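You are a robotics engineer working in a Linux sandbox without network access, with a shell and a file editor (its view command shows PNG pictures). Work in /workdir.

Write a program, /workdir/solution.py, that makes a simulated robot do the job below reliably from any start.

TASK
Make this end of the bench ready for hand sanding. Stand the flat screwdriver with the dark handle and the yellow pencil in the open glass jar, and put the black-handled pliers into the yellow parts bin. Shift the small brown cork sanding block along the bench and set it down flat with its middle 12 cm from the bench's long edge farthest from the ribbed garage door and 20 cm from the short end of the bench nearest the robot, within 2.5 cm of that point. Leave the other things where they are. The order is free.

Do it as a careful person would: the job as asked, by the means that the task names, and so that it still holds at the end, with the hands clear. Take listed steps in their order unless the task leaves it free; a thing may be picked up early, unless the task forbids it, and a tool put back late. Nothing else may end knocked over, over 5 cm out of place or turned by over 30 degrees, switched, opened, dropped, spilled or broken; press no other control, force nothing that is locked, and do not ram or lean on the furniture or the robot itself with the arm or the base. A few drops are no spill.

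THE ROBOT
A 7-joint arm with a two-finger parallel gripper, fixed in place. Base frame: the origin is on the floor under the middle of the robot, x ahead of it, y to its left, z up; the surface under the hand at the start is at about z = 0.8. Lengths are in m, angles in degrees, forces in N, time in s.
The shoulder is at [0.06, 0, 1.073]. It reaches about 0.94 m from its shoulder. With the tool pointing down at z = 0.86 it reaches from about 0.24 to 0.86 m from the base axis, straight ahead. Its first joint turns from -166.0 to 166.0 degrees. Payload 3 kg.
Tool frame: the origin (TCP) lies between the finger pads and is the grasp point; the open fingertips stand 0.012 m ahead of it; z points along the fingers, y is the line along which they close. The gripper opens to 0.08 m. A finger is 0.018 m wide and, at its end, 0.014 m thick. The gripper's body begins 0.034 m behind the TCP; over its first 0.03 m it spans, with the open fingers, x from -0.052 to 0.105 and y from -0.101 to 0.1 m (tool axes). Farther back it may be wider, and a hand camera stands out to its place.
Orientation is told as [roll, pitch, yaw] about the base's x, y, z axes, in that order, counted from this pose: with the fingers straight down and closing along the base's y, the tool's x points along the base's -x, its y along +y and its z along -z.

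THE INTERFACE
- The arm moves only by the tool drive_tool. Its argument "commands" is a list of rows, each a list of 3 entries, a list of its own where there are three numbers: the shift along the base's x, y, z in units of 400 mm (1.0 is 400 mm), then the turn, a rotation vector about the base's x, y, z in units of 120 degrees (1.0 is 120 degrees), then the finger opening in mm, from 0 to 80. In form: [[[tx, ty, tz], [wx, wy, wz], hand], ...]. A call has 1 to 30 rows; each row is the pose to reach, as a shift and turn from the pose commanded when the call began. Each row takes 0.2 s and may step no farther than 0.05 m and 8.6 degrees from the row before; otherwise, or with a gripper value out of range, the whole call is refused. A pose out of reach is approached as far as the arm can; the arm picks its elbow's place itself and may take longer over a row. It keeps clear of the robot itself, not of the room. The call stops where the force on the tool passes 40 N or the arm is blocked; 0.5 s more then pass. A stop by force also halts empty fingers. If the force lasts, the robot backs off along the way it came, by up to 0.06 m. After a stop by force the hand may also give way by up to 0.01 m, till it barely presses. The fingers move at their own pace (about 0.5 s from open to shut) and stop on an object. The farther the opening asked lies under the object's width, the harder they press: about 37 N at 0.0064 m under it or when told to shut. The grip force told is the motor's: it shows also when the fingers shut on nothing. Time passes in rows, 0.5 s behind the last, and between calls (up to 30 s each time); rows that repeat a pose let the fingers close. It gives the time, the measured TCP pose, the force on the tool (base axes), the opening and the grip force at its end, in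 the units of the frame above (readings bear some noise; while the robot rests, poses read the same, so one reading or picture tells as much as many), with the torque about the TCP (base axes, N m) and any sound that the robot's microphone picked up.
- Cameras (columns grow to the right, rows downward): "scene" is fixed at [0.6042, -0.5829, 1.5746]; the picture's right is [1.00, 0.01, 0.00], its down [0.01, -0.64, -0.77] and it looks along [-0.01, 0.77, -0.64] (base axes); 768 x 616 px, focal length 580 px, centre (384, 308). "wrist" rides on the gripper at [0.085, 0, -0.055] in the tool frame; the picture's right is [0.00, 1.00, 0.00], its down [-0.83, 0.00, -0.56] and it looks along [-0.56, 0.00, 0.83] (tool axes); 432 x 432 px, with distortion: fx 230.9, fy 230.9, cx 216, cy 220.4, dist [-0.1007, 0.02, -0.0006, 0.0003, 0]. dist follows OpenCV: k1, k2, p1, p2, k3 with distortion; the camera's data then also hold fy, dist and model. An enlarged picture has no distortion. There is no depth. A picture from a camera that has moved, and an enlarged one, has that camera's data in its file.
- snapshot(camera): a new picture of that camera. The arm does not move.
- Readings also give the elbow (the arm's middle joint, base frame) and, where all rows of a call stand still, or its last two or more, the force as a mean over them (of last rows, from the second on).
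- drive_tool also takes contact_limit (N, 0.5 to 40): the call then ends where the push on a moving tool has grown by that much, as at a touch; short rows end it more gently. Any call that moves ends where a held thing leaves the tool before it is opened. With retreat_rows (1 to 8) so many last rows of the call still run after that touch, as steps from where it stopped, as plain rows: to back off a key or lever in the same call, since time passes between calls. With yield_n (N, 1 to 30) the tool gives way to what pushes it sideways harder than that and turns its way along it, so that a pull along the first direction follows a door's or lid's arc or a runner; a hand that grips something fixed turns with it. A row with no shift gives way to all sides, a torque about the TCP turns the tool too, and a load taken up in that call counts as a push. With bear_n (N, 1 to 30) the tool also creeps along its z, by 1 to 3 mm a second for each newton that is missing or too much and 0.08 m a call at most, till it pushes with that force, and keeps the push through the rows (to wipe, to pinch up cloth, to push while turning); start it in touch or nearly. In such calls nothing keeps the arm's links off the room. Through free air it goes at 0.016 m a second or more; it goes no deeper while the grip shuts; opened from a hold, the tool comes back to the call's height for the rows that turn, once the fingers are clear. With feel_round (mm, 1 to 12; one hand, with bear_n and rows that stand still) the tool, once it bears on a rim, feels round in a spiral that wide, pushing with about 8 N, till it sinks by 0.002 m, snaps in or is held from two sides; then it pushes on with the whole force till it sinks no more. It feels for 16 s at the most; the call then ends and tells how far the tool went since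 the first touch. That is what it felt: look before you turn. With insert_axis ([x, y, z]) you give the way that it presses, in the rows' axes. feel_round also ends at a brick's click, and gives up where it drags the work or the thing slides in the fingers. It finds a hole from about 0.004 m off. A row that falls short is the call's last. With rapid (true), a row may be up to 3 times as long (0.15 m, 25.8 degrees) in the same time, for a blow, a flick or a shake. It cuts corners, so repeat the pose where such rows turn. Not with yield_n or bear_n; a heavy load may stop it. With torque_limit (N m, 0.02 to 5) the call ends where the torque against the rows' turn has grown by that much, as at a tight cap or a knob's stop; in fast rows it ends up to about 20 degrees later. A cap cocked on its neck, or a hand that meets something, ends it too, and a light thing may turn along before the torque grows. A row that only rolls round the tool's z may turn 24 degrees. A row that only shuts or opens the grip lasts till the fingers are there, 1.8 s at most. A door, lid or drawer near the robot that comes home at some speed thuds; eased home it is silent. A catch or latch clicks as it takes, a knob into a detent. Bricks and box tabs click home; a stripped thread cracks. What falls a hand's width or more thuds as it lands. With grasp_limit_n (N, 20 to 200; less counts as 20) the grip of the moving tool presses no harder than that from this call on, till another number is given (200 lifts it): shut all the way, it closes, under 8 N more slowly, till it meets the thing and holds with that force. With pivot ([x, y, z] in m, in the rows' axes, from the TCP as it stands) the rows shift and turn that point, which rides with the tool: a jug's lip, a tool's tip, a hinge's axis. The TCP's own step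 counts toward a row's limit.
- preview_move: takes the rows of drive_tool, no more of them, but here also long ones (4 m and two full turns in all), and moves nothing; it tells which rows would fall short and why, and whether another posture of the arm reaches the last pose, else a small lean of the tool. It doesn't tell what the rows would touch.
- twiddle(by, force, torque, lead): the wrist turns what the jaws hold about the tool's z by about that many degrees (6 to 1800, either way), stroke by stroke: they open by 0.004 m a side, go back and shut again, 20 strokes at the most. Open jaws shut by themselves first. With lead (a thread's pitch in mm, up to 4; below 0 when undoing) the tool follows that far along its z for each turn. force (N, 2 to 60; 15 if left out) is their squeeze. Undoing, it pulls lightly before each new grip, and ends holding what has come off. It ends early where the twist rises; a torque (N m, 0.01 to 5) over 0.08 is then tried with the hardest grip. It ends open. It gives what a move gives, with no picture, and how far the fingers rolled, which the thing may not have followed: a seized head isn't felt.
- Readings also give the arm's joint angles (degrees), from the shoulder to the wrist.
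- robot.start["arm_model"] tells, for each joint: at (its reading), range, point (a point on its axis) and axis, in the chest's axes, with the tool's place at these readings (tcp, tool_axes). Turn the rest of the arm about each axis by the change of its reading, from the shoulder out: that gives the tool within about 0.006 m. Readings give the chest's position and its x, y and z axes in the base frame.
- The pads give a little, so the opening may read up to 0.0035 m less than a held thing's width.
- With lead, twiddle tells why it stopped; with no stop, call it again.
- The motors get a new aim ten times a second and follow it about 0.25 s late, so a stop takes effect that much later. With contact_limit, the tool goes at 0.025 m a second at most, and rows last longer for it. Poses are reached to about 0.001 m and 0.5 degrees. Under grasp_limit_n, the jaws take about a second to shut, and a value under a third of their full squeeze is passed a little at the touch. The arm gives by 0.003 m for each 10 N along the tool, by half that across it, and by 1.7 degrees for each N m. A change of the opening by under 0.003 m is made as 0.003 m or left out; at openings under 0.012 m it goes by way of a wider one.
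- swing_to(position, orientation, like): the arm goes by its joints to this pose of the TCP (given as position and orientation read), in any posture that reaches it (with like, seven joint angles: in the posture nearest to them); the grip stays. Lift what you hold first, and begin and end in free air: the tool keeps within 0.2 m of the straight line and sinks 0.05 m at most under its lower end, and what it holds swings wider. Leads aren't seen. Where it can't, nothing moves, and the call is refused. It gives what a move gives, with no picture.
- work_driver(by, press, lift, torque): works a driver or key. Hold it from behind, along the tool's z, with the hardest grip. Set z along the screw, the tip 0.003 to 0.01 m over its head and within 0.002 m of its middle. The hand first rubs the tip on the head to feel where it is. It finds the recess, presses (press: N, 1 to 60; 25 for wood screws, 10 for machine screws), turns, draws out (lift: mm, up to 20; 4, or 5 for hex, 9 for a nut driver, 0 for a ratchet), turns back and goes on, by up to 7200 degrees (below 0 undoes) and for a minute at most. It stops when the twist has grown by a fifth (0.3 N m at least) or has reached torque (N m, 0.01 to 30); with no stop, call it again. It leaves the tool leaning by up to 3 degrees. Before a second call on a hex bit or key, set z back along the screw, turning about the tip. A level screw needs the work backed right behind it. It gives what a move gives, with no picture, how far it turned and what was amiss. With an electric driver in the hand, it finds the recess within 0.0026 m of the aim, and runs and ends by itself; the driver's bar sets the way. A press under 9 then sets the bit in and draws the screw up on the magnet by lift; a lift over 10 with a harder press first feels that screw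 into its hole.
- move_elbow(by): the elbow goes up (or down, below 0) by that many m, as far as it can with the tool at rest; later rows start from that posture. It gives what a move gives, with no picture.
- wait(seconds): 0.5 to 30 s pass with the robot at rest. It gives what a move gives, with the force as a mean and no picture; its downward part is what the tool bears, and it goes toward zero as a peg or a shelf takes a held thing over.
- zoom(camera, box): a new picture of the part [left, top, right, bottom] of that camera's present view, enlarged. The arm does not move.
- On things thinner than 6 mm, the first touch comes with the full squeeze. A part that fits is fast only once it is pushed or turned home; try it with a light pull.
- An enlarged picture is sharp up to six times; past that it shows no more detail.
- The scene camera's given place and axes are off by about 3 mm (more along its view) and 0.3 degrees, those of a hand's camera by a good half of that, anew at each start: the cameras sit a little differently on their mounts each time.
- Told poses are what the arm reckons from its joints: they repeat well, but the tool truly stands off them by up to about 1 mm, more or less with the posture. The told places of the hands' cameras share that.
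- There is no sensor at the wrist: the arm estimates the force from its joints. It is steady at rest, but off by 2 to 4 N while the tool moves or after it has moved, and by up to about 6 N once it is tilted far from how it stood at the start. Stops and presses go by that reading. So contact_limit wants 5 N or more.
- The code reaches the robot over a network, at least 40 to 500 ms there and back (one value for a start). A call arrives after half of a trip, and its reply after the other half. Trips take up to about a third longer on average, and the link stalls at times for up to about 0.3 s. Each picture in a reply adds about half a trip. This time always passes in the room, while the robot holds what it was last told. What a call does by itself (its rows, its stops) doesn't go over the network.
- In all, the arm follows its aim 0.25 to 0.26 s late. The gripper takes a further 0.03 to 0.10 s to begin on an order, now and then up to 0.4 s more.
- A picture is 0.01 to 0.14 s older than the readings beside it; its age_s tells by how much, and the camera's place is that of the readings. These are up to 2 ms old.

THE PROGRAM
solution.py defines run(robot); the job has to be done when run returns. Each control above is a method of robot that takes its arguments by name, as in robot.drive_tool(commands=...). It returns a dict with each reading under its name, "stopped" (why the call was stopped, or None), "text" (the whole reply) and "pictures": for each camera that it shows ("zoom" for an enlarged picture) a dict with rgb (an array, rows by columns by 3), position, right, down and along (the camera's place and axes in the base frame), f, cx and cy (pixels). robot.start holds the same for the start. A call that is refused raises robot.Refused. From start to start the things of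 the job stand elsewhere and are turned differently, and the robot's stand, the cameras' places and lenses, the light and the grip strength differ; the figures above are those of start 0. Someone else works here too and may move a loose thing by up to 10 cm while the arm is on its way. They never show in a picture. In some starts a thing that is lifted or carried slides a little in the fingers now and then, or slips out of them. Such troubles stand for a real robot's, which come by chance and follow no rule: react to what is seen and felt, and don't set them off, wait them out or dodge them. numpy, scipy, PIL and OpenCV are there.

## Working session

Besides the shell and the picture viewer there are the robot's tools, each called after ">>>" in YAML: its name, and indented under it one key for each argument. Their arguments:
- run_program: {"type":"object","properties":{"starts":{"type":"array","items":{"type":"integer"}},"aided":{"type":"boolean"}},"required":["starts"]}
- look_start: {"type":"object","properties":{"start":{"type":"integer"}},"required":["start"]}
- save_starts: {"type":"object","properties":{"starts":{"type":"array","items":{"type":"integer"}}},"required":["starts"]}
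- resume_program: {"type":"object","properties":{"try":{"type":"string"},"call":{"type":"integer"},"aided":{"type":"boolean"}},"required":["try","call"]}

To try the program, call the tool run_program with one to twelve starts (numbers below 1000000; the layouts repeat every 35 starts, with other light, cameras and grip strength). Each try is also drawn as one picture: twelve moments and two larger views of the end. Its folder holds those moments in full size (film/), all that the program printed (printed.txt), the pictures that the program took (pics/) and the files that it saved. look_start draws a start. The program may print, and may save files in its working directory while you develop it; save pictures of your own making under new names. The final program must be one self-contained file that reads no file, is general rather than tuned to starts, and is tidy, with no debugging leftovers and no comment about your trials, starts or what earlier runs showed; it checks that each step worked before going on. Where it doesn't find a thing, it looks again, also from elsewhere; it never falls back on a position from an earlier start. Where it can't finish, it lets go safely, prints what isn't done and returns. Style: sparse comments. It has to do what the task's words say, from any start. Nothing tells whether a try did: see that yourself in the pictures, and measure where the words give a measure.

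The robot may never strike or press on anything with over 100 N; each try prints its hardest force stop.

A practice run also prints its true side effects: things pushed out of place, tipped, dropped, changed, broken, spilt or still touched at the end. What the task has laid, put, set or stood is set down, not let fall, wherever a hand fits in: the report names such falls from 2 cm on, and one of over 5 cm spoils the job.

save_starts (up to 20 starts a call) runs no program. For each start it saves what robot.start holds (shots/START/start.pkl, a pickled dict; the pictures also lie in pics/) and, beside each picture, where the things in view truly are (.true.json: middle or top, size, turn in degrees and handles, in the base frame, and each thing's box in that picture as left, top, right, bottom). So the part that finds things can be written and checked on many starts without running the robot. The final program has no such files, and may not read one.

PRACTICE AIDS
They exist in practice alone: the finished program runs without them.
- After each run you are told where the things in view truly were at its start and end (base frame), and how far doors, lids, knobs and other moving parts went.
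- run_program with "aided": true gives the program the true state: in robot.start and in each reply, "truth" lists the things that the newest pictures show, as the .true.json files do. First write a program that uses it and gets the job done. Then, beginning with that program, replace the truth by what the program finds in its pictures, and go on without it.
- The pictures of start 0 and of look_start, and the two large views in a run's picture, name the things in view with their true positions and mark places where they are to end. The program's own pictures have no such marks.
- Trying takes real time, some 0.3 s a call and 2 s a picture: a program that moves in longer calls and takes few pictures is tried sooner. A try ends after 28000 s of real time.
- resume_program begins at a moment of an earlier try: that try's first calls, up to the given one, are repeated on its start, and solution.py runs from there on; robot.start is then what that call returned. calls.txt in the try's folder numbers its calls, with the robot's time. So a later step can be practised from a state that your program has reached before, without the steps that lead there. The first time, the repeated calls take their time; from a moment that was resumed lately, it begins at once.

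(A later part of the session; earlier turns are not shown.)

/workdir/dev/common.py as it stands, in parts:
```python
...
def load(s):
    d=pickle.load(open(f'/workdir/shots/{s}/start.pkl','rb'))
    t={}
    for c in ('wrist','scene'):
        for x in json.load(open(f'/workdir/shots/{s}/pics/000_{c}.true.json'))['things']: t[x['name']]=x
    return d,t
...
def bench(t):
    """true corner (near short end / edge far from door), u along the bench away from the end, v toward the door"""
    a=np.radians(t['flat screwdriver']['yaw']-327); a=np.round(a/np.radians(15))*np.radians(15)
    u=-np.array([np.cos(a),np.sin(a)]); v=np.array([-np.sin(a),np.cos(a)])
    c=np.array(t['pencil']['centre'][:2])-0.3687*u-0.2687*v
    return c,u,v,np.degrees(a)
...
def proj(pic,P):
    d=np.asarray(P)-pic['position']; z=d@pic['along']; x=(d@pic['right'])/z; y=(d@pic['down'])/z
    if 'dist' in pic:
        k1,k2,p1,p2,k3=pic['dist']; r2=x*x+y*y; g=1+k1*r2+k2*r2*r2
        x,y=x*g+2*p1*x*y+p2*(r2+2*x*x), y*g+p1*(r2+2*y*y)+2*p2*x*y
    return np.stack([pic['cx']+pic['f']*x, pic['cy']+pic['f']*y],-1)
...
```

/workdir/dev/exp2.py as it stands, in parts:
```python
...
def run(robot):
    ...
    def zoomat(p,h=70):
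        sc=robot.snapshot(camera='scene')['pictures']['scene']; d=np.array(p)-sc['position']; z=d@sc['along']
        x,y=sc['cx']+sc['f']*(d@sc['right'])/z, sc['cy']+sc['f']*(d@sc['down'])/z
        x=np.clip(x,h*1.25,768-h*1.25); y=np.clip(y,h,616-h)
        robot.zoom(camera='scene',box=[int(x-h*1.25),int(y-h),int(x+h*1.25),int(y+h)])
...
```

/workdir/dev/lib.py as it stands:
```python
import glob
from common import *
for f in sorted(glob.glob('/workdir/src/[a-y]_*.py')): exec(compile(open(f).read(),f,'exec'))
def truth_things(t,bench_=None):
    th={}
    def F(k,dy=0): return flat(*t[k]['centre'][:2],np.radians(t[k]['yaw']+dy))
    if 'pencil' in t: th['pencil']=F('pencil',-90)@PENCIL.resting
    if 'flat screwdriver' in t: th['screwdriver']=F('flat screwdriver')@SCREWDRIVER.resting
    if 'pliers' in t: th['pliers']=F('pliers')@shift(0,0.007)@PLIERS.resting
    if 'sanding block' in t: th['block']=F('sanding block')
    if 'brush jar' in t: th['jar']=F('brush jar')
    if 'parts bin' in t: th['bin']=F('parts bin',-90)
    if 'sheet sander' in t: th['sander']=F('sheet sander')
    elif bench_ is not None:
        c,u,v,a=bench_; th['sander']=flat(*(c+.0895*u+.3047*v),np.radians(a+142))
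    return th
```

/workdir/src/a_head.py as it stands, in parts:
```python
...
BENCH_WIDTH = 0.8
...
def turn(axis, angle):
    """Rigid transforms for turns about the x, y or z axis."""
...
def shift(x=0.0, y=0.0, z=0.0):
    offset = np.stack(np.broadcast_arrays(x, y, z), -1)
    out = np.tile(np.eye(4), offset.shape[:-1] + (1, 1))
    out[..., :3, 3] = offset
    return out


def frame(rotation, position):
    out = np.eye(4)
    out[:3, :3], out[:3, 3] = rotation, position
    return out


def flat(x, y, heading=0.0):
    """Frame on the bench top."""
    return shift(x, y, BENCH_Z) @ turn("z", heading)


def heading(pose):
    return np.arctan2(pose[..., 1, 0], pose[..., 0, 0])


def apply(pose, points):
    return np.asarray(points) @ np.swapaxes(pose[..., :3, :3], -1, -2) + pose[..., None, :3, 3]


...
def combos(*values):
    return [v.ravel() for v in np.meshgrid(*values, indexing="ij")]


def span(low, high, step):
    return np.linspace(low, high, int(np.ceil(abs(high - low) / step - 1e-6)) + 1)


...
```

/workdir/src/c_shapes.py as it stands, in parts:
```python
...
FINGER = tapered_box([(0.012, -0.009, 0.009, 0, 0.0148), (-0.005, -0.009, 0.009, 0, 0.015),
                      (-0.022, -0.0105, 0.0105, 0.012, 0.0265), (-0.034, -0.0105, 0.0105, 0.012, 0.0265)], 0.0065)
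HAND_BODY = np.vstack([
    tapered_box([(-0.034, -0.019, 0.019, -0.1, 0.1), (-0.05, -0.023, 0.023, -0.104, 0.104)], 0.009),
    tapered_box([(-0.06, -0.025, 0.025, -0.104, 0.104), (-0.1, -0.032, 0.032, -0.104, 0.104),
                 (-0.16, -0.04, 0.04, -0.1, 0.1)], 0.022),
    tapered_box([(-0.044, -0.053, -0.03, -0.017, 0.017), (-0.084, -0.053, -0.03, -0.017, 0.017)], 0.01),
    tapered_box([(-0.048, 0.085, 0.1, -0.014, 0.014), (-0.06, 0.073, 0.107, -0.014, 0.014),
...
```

```bash
cd /workdir/dev; cat > t_col.py <<'E'
from lib import *
np.set_printoptions(precision=2,suppress=True,linewidth=200)
def feats(rgb):
    f=rgb.astype(np.float32)+4
    return np.dstack([np.log(f.sum(2)),np.log((f[...,0]+f[...,1])/2/f[...,2]),np.log(f[...,0]/f[...,1])])
def samp(F,pic,P):
    uv=(proj(pic,P)-.5).astype(np.float32); ok=(uv[:,0]>0)&(uv[:,1]>0)&(uv[:,0]<F.shape[1]-1)&(uv[:,1]<F.shape[0]-1)
    return cv2.remap(F,uv[None,:,0],uv[None,:,1],cv2.INTER_LINEAR)[0][ok]
acc={}
for s in range(35):
    d,t=load(s); b=bench(t); th=truth_things(t,b); pic=d['pictures']['scene']; F=feats(pic['rgb']); c,u,v,a=b
    U,V=combos(span(.02,.6,.01),span(.02,.78,.01)); P=np.c_[c+U[:,None]*u+V[:,None]*v,np.full(len(U),.8)]
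    x=samp(F,pic,P); ref=np.median(x,0); mad=np.median(np.abs(x-ref),0)*1.48
    o=f'{s:2d} ref{ref} sd{mad}'
    X,Y=combos(span(-1,1,.1),span(-1,1,.1))
    for n,P in (('block',apply(th['block'],np.c_[X*.045,Y*.022,X*0+.03])),('scr',apply(th['screwdriver'],np.c_[X*.03-.06,Y*.005,X*0])),('bin',apply(th['bin'],np.c_[X*.08,Y*.05,X*0+.06])),('jar',apply(th['jar'],np.c_[X*.02,Y*.02,X*Y*.03+.07])),('sand',apply(th['sander'],np.c_[X*.04+.05,Y*.02,X*0+.05])),('frame',np.c_[c+(.66+X[:,None]*.012)*u+(.3+Y[:,None]*.2)*v,X*0+.826])):
        x=samp(F,pic,P)
        if len(x): o+=f' {n}{np.median(x,0)-ref}'
    best=max((np.median(samp(F,pic,apply(th['pencil'],np.c_[X*.05,X*0+k,X*0])),0)-ref for k in span(-.012,.012,.001)),key=lambda m:m[1])
    print(o,'pen',best)
E
python3 t_col.py
```

```text
 0 ref[5.57 0.33 0.13] sd[0.33 0.06 0.03] block[0.22 0.21 0.13] scr[-0.5  -0.14  0.04] bin[-0.23  0.94  0.11] jar[ 0.12 -0.01 -0.09] sand[-1.    0.17  0.25] frame[0.24 0.07 0.06] pen [-0.4   0.66  0.13]
 1 ref[5.74 0.35 0.15] sd[0.22 0.06 0.03] block[0.1  0.21 0.13] scr[-0.37 -0.16 -0.03] bin[-0.24  0.77  0.09] jar[ 0.14  0.02 -0.09] sand[-1.06 -0.15 -0.06] frame[0.14 0.08 0.05] pen [-1.06  1.24  0.21]
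 2 ref[5.82 0.38 0.17] sd[0.16 0.06 0.02] block[0.08 0.21 0.13] scr[-0.75 -0.05  0.03] bin[-0.01  0.81  0.08] jar[-0.13  0.05 -0.04] sand[-0.82  0.28  0.33] frame[0.04 0.08 0.06] pen [-0.42  0.47  0.12]
 3 ref[5.61 0.37 0.16] sd[0.32 0.07 0.03] block[-0.25  0.24  0.14] scr[-1.34  0.08  0.09] bin[-0.03  0.77  0.08] jar[-0.02 -0.01 -0.09] sand[-1.26  0.22  0.27] frame[0.21 0.07 0.06] pen [-0.27  0.68  0.14]
 4 ref[5.83 0.33 0.13] sd[0.22 0.05 0.02] block[0.07 0.21 0.13] scr[-0.6  -0.12 -0.02] bin[-0.21  0.81  0.09] jar[ 0.01 -0.01 -0.1 ] sand[-0.86  0.32  0.36] frame[0.12 0.08 0.06] pen [-0.35  0.32  0.09]
 5 ref[5.57 0.43 0.2 ] sd[0.23 0.07 0.03] block[0.11 0.22 0.13] scr[-0.57 -0.12 -0.01] bin[-0.09  0.85  0.09] jar[-0.01 -0.   -0.09] sand[-0.93  0.39  0.39] frame[0.16 0.08 0.06] pen [-0.53  0.79  0.17]
 6 ref[5.73 0.26 0.09] sd[0.19 0.05 0.02] block[0.09 0.22 0.13] scr[-0.7  -0.09  0.02] bin[-0.03  0.83  0.08] jar[ 0.1 -0.  -0.1] sand[-0.73  0.29  0.34] frame[0.13 0.08 0.07] pen [-0.54  0.48  0.11]
 7 ref[5.75 0.32 0.12] sd[0.27 0.05 0.02] block[0.08 0.22 0.13] scr[-0.51 -0.12 -0.01] bin[-0.3   0.93  0.11] jar[ 0.02  0.01 -0.09] sand[-1.11 -0.11 -0.03] frame[0.1  0.08 0.06] pen [-0.71  0.72  0.16]
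 8 ref[5.7  0.29 0.12] sd[0.21 0.06 0.03] block[-0.01  0.22  0.13] scr[-0.6  -0.09  0.03] bin[-0.09  0.81  0.08] jar[ 0.11 -0.02 -0.01] sand[-0.65 -0.07 -0.01] frame[0.14 0.07 0.06] pen [-0.46  0.76  0.15]
 9 ref[5.68 0.34 0.13] sd[0.18 0.06 0.03] block[0.06 0.21 0.13] scr[-0.74 -0.07  0.  ] bin[-0.08  0.79  0.08] jar[-0.01  0.   -0.09] sand[-1.13  0.34  0.35] frame[0.08 0.08 0.06] pen [-0.69  0.78  0.16]
10 ref[5.7  0.3  0.11] sd[0.27 0.06 0.02] block[-0.1   0.23  0.14] scr[-0.5  -0.13 -0.03] bin[-0.21  0.66  0.07] jar[-0.44  0.04 -0.08] sand[-1.45  0.17  0.17] frame[0.11 0.08 0.06] pen [-1.39  1.21  0.43]
11 ref[5.66 0.32 0.15] sd[0.23 0.05 0.02] block[0.09 0.22 0.13] scr[-0.47 -0.1   0.1 ] bin[-0.3   0.89  0.11] jar[-0.22  0.03 -0.08] sand[-0.42 -0.16 -0.06] frame[0.12 0.08 0.06] pen [-0.63  0.73  0.16]
12 ref[5.69 0.36 0.16] sd[0.24 0.06 0.03] block[0.07 0.22 0.13] scr[-1.25  0.02  0.04] bin[-0.15  0.86  0.08] jar[ 0.01  0.01 -0.09] sand[-1.2   0.28  0.31] frame[0.12 0.08 0.06] pen [-0.39  0.54  0.13]
13 ref[5.68 0.3  0.11] sd[0.27 0.06 0.03] block[0.04 0.22 0.13] scr[-0.42 -0.15 -0.03] bin[-0.4   0.93  0.11] jar[-0.56  0.1  -0.02] sand[-1.06 -0.16 -0.06] frame[0.13 0.08 0.06] pen [-0.79  1.04  0.18]
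14 ref[5.64 0.32 0.13] sd[0.23 0.05 0.02] block[0.08 0.22 0.13] scr[-0.65 -0.05  0.14] bin[0.17 0.34 0.04] jar[ 0.06  0.04 -0.08] sand[-0.51 -0.14 -0.04] frame[0.1  0.08 0.06] pen [-0.8   0.8   0.18]
15 ref[5.7  0.33 0.12] sd[0.32 0.06 0.03] block[0.13 0.21 0.13] scr[-0.93 -0.08 -0.  ] bin[-0.51  0.79  0.12] jar[ 0.16  0.01 -0.09] sand[-1.36  0.25  0.24] frame[0.19 0.07 0.06] pen [-0.68  0.5   0.11]
16 ref[5.83 0.33 0.13] sd[0.18 0.05 0.03] block[0.05 0.2  0.13] scr[-0.61 -0.06  0.15] bin[-0.08  0.82  0.08] jar[ 0.05 -0.   -0.05] sand[-0.84  0.16  0.24] frame[0.16 0.07 0.06] pen [-0.31  0.43  0.1 ]
17 ref[5.71 0.35 0.14] sd[0.24 0.06 0.03] block[0.08 0.22 0.13] scr[-0.95 -0.03  0.03] bin[-0.11  0.81  0.08] jar[ 0.09 -0.01 -0.1 ] sand[-1.02  0.34  0.37] frame[0.14 0.08 0.06] pen [-0.39  0.69  0.14]
18 ref[5.49 0.33 0.13] sd[0.3  0.06 0.03] block[0.17 0.21 0.13] scr[-0.81 -0.03  0.17] bin[-0.18  0.88  0.1 ] jar[ 0.15  0.04 -0.08] sand[-1.15  0.04  0.02] frame[0.21 0.08 0.06] pen [-0.5   0.48  0.12]
19 ref[5.6  0.37 0.16] sd[0.21 0.06 0.03] block[0.13 0.22 0.13] scr[-0.53 -0.08  0.13] bin[-0.09  0.85  0.08] jar[-0.11  0.02 -0.07] sand[-0.95  0.28  0.32] frame[0.23 0.07 0.05] pen [-0.58  0.79  0.15]
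20 ref[5.63 0.37 0.18] sd[0.16 0.06 0.03] block[0.08 0.22 0.13] scr[-0.65 -0.05  0.19] bin[-0.01  0.74  0.08] jar[ 0.04 -0.03 -0.03] sand[-0.79 -0.16 -0.06] frame[0.16 0.08 0.06] pen [-0.38  0.6   0.13]
21 ref[5.7  0.41 0.19] sd[0.18 0.06 0.03] block[0.03 0.21 0.13] scr[-1.21  0.05  0.05] bin[-0.02  0.73  0.07] jar[-0.16 -0.01 -0.06] sand[-1.09  0.29  0.3 ] frame[0.02 0.08 0.06] pen [-0.37  0.52  0.12]
22 ref[5.65 0.35 0.14] sd[0.25 0.05 0.02] block[0.05 0.23 0.13] scr[-1.4   0.06  0.05] bin[-0.09  0.64  0.08] jar[ 0.04  0.02 -0.05] sand[-1.45  0.2   0.21] frame[0.17 0.08 0.06] pen [-0.34  0.52  0.12]
23 ref[5.61 0.3  0.12] sd[0.22 0.06 0.03] block[0.13 0.21 0.13] scr[-0.71 -0.07  0.  ] bin[-0.02  0.84  0.08] jar[ 0.03 -0.03 -0.11] sand[-1.07  0.24  0.3 ] frame[0.12 0.07 0.06] pen [-0.37  0.61  0.13]
24 ref[5.71 0.37 0.14] sd[0.2  0.07 0.03] block[0.11 0.2  0.12] scr[-0.63 -0.09  0.  ] bin[-0.08  0.8   0.08] jar[ 0.02 -0.   -0.09] sand[-1.13  0.31  0.33] frame[0.11 0.07 0.06] pen [-0.39  0.54  0.13]
25 ref[5.68 0.32 0.13] sd[0.19 0.06 0.03] block[-0.03  0.23  0.13] scr[-0.79 -0.1  -0.01] bin[-0.06  0.82  0.08] jar[ 0.05 -0.01 -0.1 ] sand[-0.9   0.33  0.37] frame[0.06 0.08 0.06] pen [-0.51  0.86  0.16]
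26 ref[5.72 0.34 0.13] sd[0.16 0.05 0.02] block[0.09 0.21 0.13] scr[-0.63 -0.07  0.08] bin[-0.07  0.87  0.09] jar[-0.06  0.03 -0.05] sand[-0.88  0.27  0.33] frame[0.13 0.08 0.06] pen [-0.5   0.59  0.14]
27 ref[5.79 0.34 0.14] sd[0.18 0.05 0.03] block[0.07 0.21 0.13] scr[-0.57 -0.12 -0.02] bin[-0.11  0.8   0.08] jar[-0.02  0.05 -0.05] sand[-0.89  0.3   0.35] frame[0.1  0.08 0.06] pen [-0.43  0.36  0.1 ]
28 ref[5.68 0.34 0.13] sd[0.27 0.06 0.03] block[-0.03  0.22  0.13] scr[-1.39  0.09  0.12] bin[-0.34  0.7   0.1 ] jar[ 0.08  0.   -0.09] sand[-1.55  0.25  0.24] frame[0.19 0.07 0.06] pen [-0.59  0.41  0.12]
29 ref[5.69 0.36 0.13] sd[0.25 0.06 0.03] block[0.09 0.19 0.12] scr[-0.63 -0.12 -0.01] bin[-0.13  0.76  0.08] jar[ 0.17 -0.03 -0.1 ] sand[-1.41  0.2   0.23] frame[0.16 0.07 0.06] pen [-0.51  0.71  0.15]
30 ref[5.74 0.34 0.14] sd[0.21 0.05 0.03] block[0.04 0.21 0.13] scr[-0.61 -0.11  0.01] bin[-0.15  0.85  0.09] jar[-0.02 -0.02 -0.1 ] sand[-0.78  0.29  0.34] frame[0.08 0.08 0.06] pen [-0.34  0.33  0.09]
31 ref[5.7  0.35 0.16] sd[0.22 0.06 0.03] block[-0.01  0.22  0.13] scr[-1.02  0.02  0.09] bin[0.07 0.78 0.08] jar[-0.05  0.04 -0.06] sand[-0.96  0.18  0.26] frame[0.03 0.08 0.06] pen [-0.58  0.75  0.16]
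32 ref[5.58 0.31 0.12] sd[0.26 0.05 0.02] block[0.09 0.22 0.13] scr[-0.58 -0.12 -0.02] bin[0.05 0.42 0.05] jar[ 0.11 -0.01 -0.1 ] sand[-1.48  0.09  0.12] frame[0.1  0.08 0.06] pen [-0.91  0.84  0.2 ]
33 ref[5.67 0.33 0.13] sd[0.29 0.05 0.03] block[0.13 0.22 0.13] scr[-1.26  0.06  0.1 ] bin[-0.34  0.76  0.1 ] jar[ 0.17 -0.02 -0.09] sand[-1.38  0.21  0.22] frame[0.18 0.08 0.06] pen [-0.13  0.38  0.1 ]
34 ref[5.73 0.33 0.15] sd[0.17 0.06 0.03] block[-0.04  0.23  0.13] scr[-0.64 -0.02  0.21] bin[-0.03  0.84  0.08] jar[-0.13  0.01 -0.05] sand[-0.68  0.28  0.32] frame[0.03 0.08 0.06] pen [-0.41  0.35  0.12]
```

```bash
cd /workdir/src; cat > e_view.py <<'E'

# ---------------------------------------------------------------- pictures

def lookup(image, pixels, border=np.nan):
    """Bilinear values at picture coordinates of any shape."""
    count = pixels.size // 2
    padded = np.full((-(-count // 1024) * 1024, 2), -9, np.float32)
    padded[:count] = np.nan_to_num(pixels.reshape(-1, 2) - 0.5, nan=-9)
    values = cv2.remap(image, padded.reshape(-1, 1024, 2), None, cv2.INTER_LINEAR, borderValue=(border,) * 4)
    return values.reshape((-1,) + image.shape[2:])[:count].reshape(pixels.shape[:-1] + image.shape[2:])


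def masked_blur(image, sigma):
    seen = np.isfinite(image)
    weight = cv2.GaussianBlur(seen.astype(np.float32), (0, 0), sigma)
    total = cv2.GaussianBlur(np.where(seen, image, 0).astype(np.float32), (0, 0), sigma)
    return np.where(seen, total / np.maximum(weight, 1e-6), np.nan)


def ramp(value, low, high):
    return np.clip((value - low) / (high - low), 0, 1)


def bump(value, middle, width):
    return np.exp(-((value - middle) / width) ** 2)


class Camera:
    """What is learnt about one camera: how it truly sits on its mount, and how the bench looks in it."""

    def __init__(self):
        self.error = np.zeros(6)
        self.bench_colour = np.array([0.34, 0.14])

    @staticmethod
    def correction(error):
        return frame(Rotation.from_rotvec(error[3:]).as_matrix(), error[:3])


class View:
    def __init__(self, picture, camera):
        self.camera = camera
        self.told = frame(np.array([picture[k] for k in ("right", "down", "along")]).T, picture["position"])
        self.told[:3, :3] = Rotation.from_matrix(self.told[:3, :3]).as_matrix()
        self.focal, self.centre = picture["f"], np.array([picture["cx"], picture["cy"]])
        self.distortion = picture.get("dist")
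        self.rgb = np.asarray(picture["rgb"], np.float32) + 4
        self.size = np.array(self.rgb.shape[1::-1])
        self.hidden = np.zeros(self.rgb.shape[:2], np.uint8)
        self.cues = {}

    @property
    def pose(self):
        return self.told @ Camera.correction(self.camera.error)

    def project(self, points):
        pose = self.pose.astype(np.float32)
        local = (np.asarray(points, np.float32) - pose[:3, 3]) @ pose[:3, :3]
        xy = local[..., :2] / np.where(local[..., 2:] > 0.005, local[..., 2:], np.nan)
        if self.distortion is not None:
            k1, k2, p1, p2, _ = np.asarray(self.distortion, np.float32)
            x, y = xy[..., 0], xy[..., 1]
            r2 = np.minimum(x * x + y * y, 4)
            gain = 1 + k1 * r2 + k2 * r2 * r2
            xy = np.stack([x * gain + 2 * p1 * x * y + p2 * (r2 + 2 * x * x),
                           y * gain + 2 * p2 * x * y + p1 * (r2 + 2 * y * y)], -1)
        return xy * np.float32(self.focal) + self.centre.astype(np.float32)

    def outline(self, points):
        pixels = self.project(points)
        pixels = pixels[np.isfinite(pixels).all(1)].clip(-2e4, 2e4)
        mask = np.zeros_like(self.hidden)
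        if len(pixels) > 2:
            cv2.fillConvexPoly(mask, cv2.convexHull(pixels.astype(np.int32)), 1)
        return mask

    def hide(self, solids, pixels):
        """Blank out convex solids, given by their points."""
        mask = np.max([self.outline(points) for points in solids], axis=0)
        self.hidden |= cv2.dilate(mask, np.ones((2 * pixels + 1,) * 2, np.uint8))
        self.cues = {}

    def colour(self, sigma):
        """Yellowness and redness, which change little with the light."""
        r, g, b = np.moveaxis(cv2.GaussianBlur(self.rgb, (0, 0), sigma), -1, 0)
        return np.stack([np.log((r + g) / (2 * b)), np.log(r / g)], -1)

    def cue(self, name):
        """A picture that is about 1 higher on a material than on the bench."""
        if name not in self.cues:
            sigma = 0.6 if name in ("dark", "steel", "pencil", "gold") else 1.3
            light = np.log(cv2.GaussianBlur(self.rgb.sum(2), (0, 0), 0.5))
            yellow, red = np.moveaxis(self.colour(sigma) - self.camera.bench_colour, -1, 0)
            image = {
                "light": lambda: light,
                "dark": lambda: -light - 2.2 * np.minimum(yellow, 0.3),
                "steel": lambda: ramp(-yellow, -0.05, 0.15),
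                "pencil": lambda: ramp(yellow, 0.03, 0.45) * ramp(red, 0.42, 0.28),
                "gold": lambda: np.minimum(yellow, 0.7) * 2,
                "cork": lambda: ramp(red, 0.055, 0.11) * ramp(red, 0.26, 0.2) * ramp(yellow - 3 * red, 0.12, 0.0)
                * ramp(yellow, 0.08, 0.16),
                "plastic": lambda: ramp(yellow - 1.5 * np.maximum(red, 0), 0.15, 0.4),
                "glass": lambda: ramp(0.35 * yellow - red, 0.02, 0.075) * ramp(yellow, 0.3, 0.15),
                "rust": lambda: ramp(red - 0.5 * yellow, 0.05, 0.14),
            }[name]()
            self.cues[name] = np.where(self.hidden > 0, np.nan, image).astype(np.float32)
        return self.cues[name]

    def sample(self, name, points):
        return lookup(self.cue(name), self.project(points))

    def sharpness(self, points):
        """Pixels per millimetre, capped where more is of no use."""
        return np.minimum(self.focal / 1000 / np.linalg.norm(points - self.pose[:3, 3], axis=-1), 1.2)

    def sees(self, points):
        return np.isfinite(self.sample("light", points))


class Grid:
    """Cells in a level plane; rows run along the frame's y and columns along its x."""

    def __init__(self, pose, xs, ys, cell):
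        self.pose, self.cell = pose, cell
        self.xs, self.ys = np.arange(*xs, cell), np.arange(*ys, cell)
        x, y = np.meshgrid(self.xs, self.ys)
        self.points = apply(pose, np.stack([x, y, np.zeros_like(x)], -1)).astype(np.float32)

    def index(self, points):
        local = apply(np.linalg.inv(self.pose), points)
        return (local[..., :2] - [self.xs[0], self.ys[0]]) / self.cell

    def texture(self, view):
        light = masked_blur(view.sample("light", self.points), 0.8)
        return np.clip(light - masked_blur(light, 4), -0.25, 0.25)


def polish(score, pose, moves, steps, rounds):
    """Pattern search; moves turns rows of offsets into transforms of the pose."""
    offsets = np.stack(combos(*[(0, -1, 1)] * len(steps)), 1) * steps
    for size in rounds:
        for _ in range(6):
            poses = moves(pose, offsets * size)
            scores = score(poses, size)
            best = np.argmax(scores)
            pose = poses[best]
            if best == 0:
                break
    return pose, scores[best]


def slide(pose, offsets):
    """Move a pose over the bench, along and across its own heading."""
    level = shift(*pose[:3, 3]) @ turn("z", heading(pose))
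    return level @ shift(offsets[:, 0], offsets[:, 1]) @ turn("z", offsets[:, 2]) @ np.linalg.inv(level) @ pose

E
cat > f_bench.py <<'E'

# ---------------------------------------------------------------- the bench

def bench_edges(step):
    """Points on the end and the two long edges, with inward normals.

    The bench frame stands in the middle of the short end, with x running up the bench."""
    across, along = span(-0.39, 0.39, step), span(0.01, 0.8, step)
    points = [(0, y, 0) for y in across] + [(x, k * BENCH_WIDTH / 2, 0) for k in (-1, 1) for x in along]
    normals = [(1, 0, 0)] * len(across) + [(0, -k, 0) for k in (-1, 1) for _ in along]
    return np.array(points), np.array(normals, float)


def find_bench(views):
    """The end of the bench next to the robot, from the step in brightness at its three edges."""
    grid = Grid(flat(0, 0), (-1.6, 1.6), (-1.6, 1.6), 0.01)
    slopes, weights = 0, 0.3
    for view in views:
        light = masked_blur(view.sample("light", grid.points), 1.3)
        slope = np.stack(np.gradient(light)[::-1], -1)
        slope /= np.maximum(np.linalg.norm(slope, axis=-1, keepdims=True), 0.1)
        weight = np.isfinite(slope[..., :1]) * np.isfinite(slope[..., 1:]) * 1.0
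        slopes, weights = slopes + np.nan_to_num(slope) * weight, weights + weight
    slopes = (slopes / weights).astype(np.float32)
    middle, half = (len(grid.xs) / 2,) * 2, int(round(BENCH_WIDTH / 2 / grid.cell))
    x, y = np.meshgrid(grid.xs, grid.ys)
    outside = np.hypot(np.maximum(x, 0), np.maximum(np.abs(y) - BENCH_WIDTH / 2, 0))
    allowed = (outside > 0.1) & (outside < 0.7) & (x > -1.15)
    best = (-np.inf, None)
    for degrees in np.arange(0, 360, 1.5):
        c, s = np.cos(np.radians(degrees)), np.sin(np.radians(degrees))
        turned = cv2.warpAffine(slopes, cv2.getRotationMatrix2D(middle, degrees, 1), slopes.shape[:2])
        end = cv2.blur(turned @ np.float32([c, s]), (1, 2 * half + 1))
        side = cv2.blur(turned @ np.float32([-s, c]), (2 * half + 1, 1), anchor=(0, 0))
        score = np.where(allowed, 1.5 * end + np.roll(side, half, 0) - np.roll(side, -half, 0), -9)
        at = np.unravel_index(np.argmax(score), score.shape)
        if score[at] > best[0]:
            best = (score[at], flat(0, 0, np.radians(degrees)) @ shift(x[at], y[at]))
    return best[1], best[0]


def fit_bench(views, bench):
    """Refine the bench frame on edges that are seen from above the bench, where its side face is hidden."""
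    points, normals = bench_edges(0.008)

    def score(poses, size):
        at, inward = apply(poses, points), normals @ np.swapaxes(poses[:, :3, :3], 1, 2)
        total = np.zeros(len(poses))
        for view in views:
            above = ((view.pose[:3, 3] - apply(bench, points)) * (normals @ bench[:3, :3].T)).sum(-1) > -0.02
            reach = 0.0015 + 0.001 * size
            step = view.sample("light", at + reach * inward) - view.sample("light", at - reach * inward)
            total += (np.nan_to_num(step).clip(-0.2, 0.6) * view.sharpness(at) * above).sum(1)
        return total

    return polish(score, bench, slide, (0.001, 0.001, 0.002), (8, 4, 2, 1, 0.5))[0]

E
cd ../dev; cat >> lib.py <<'E'
def true_bench(t):
    c,u,v,a=bench(t); return flat(*(c+.4*v),np.arctan2(u[1],u[0]))
E
cat > t_b.py <<'E'
from lib import *
import time
for s in range(35):
    d,t=load(s); t0=time.time()
    V=[View(d['pictures'][c],Camera()) for c in ('scene','wrist')]
    p,R=pose(d); V[1].hide([apply(frame(R,p),x) for x in (FINGER+[0,.04,0],(FINGER+[0,.04,0])*[1,-1,1],HAND_BODY[:300])],4)
    b,sc=find_bench(V); e=np.linalg.inv(true_bench(t))@b
    print(s,round(float(sc),2),(e[:2,3]*1000).round(),np.degrees(heading(e)).round(1),round(time.time()-t0,1))
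E
python3 t_b.py
```

```text
0 2.01 [-18.   8.] -1.5 0.3
1 2.07 [-20. -10.] -0.0 0.2
2 1.69 [379. 420.] -90.0 0.2
3 1.31 [580. 420.] -90.0 0.2
4 1.31 [-21.   4.] -1.5 0.2
5 1.63 [-24.   4.] -1.5 0.2
6 2.05 [-20.   0.] -0.0 0.2
7 1.82 [662.  -9.] -1.5 0.2
8 1.88 [-18.   4.] -1.5 0.2
9 1.62 [-20.  30.] -0.0 0.2
10 1.98 [680.   1.] -0.0 0.2
11 1.85 [660.  -9.] -0.0 0.2
12 1.54 [390. 420.] -90.0 0.2
13 2.06 [-29.  11.] -1.5 0.2
14 1.71 [620.   0.] 180.0 0.2
15 1.93 [-20.   0.] -0.0 0.2
16 2.19 [-20.   1.] -0.0 0.2
17 1.57 [390. 420.] -90.0 0.2
18 1.94 [644.   8.] -1.5 0.2
19 1.81 [-21.   0.] -0.0 0.2
20 1.37 [390. 410.] -90.0 0.2
21 1.77 [-20.  10.] -0.0 0.2
22 1.89 [-20.   0.] -0.0 0.2
23 1.55 [380. 430.] -90.0 0.2
24 1.96 [-21.   0.] -0.0 0.2
25 1.53 [-31.   0.] -0.0 0.2
26 1.8 [-21.   4.] -1.5 0.2
27 1.57 [-34.   5.] -1.5 0.2
28 1.87 [-20.  10.] -0.0 0.2
29 1.59 [-18.  12.] -1.5 0.2
30 1.74 [-30.  15.] -1.5 0.2
31 1.7 [-20.   0.] -0.0 0.2
32 1.96 [660. -10.] -0.0 0.2
33 1.72 [-30. -10.] -0.0 0.2
34 1.77 [-20.  10.] -0.0 0.2
```

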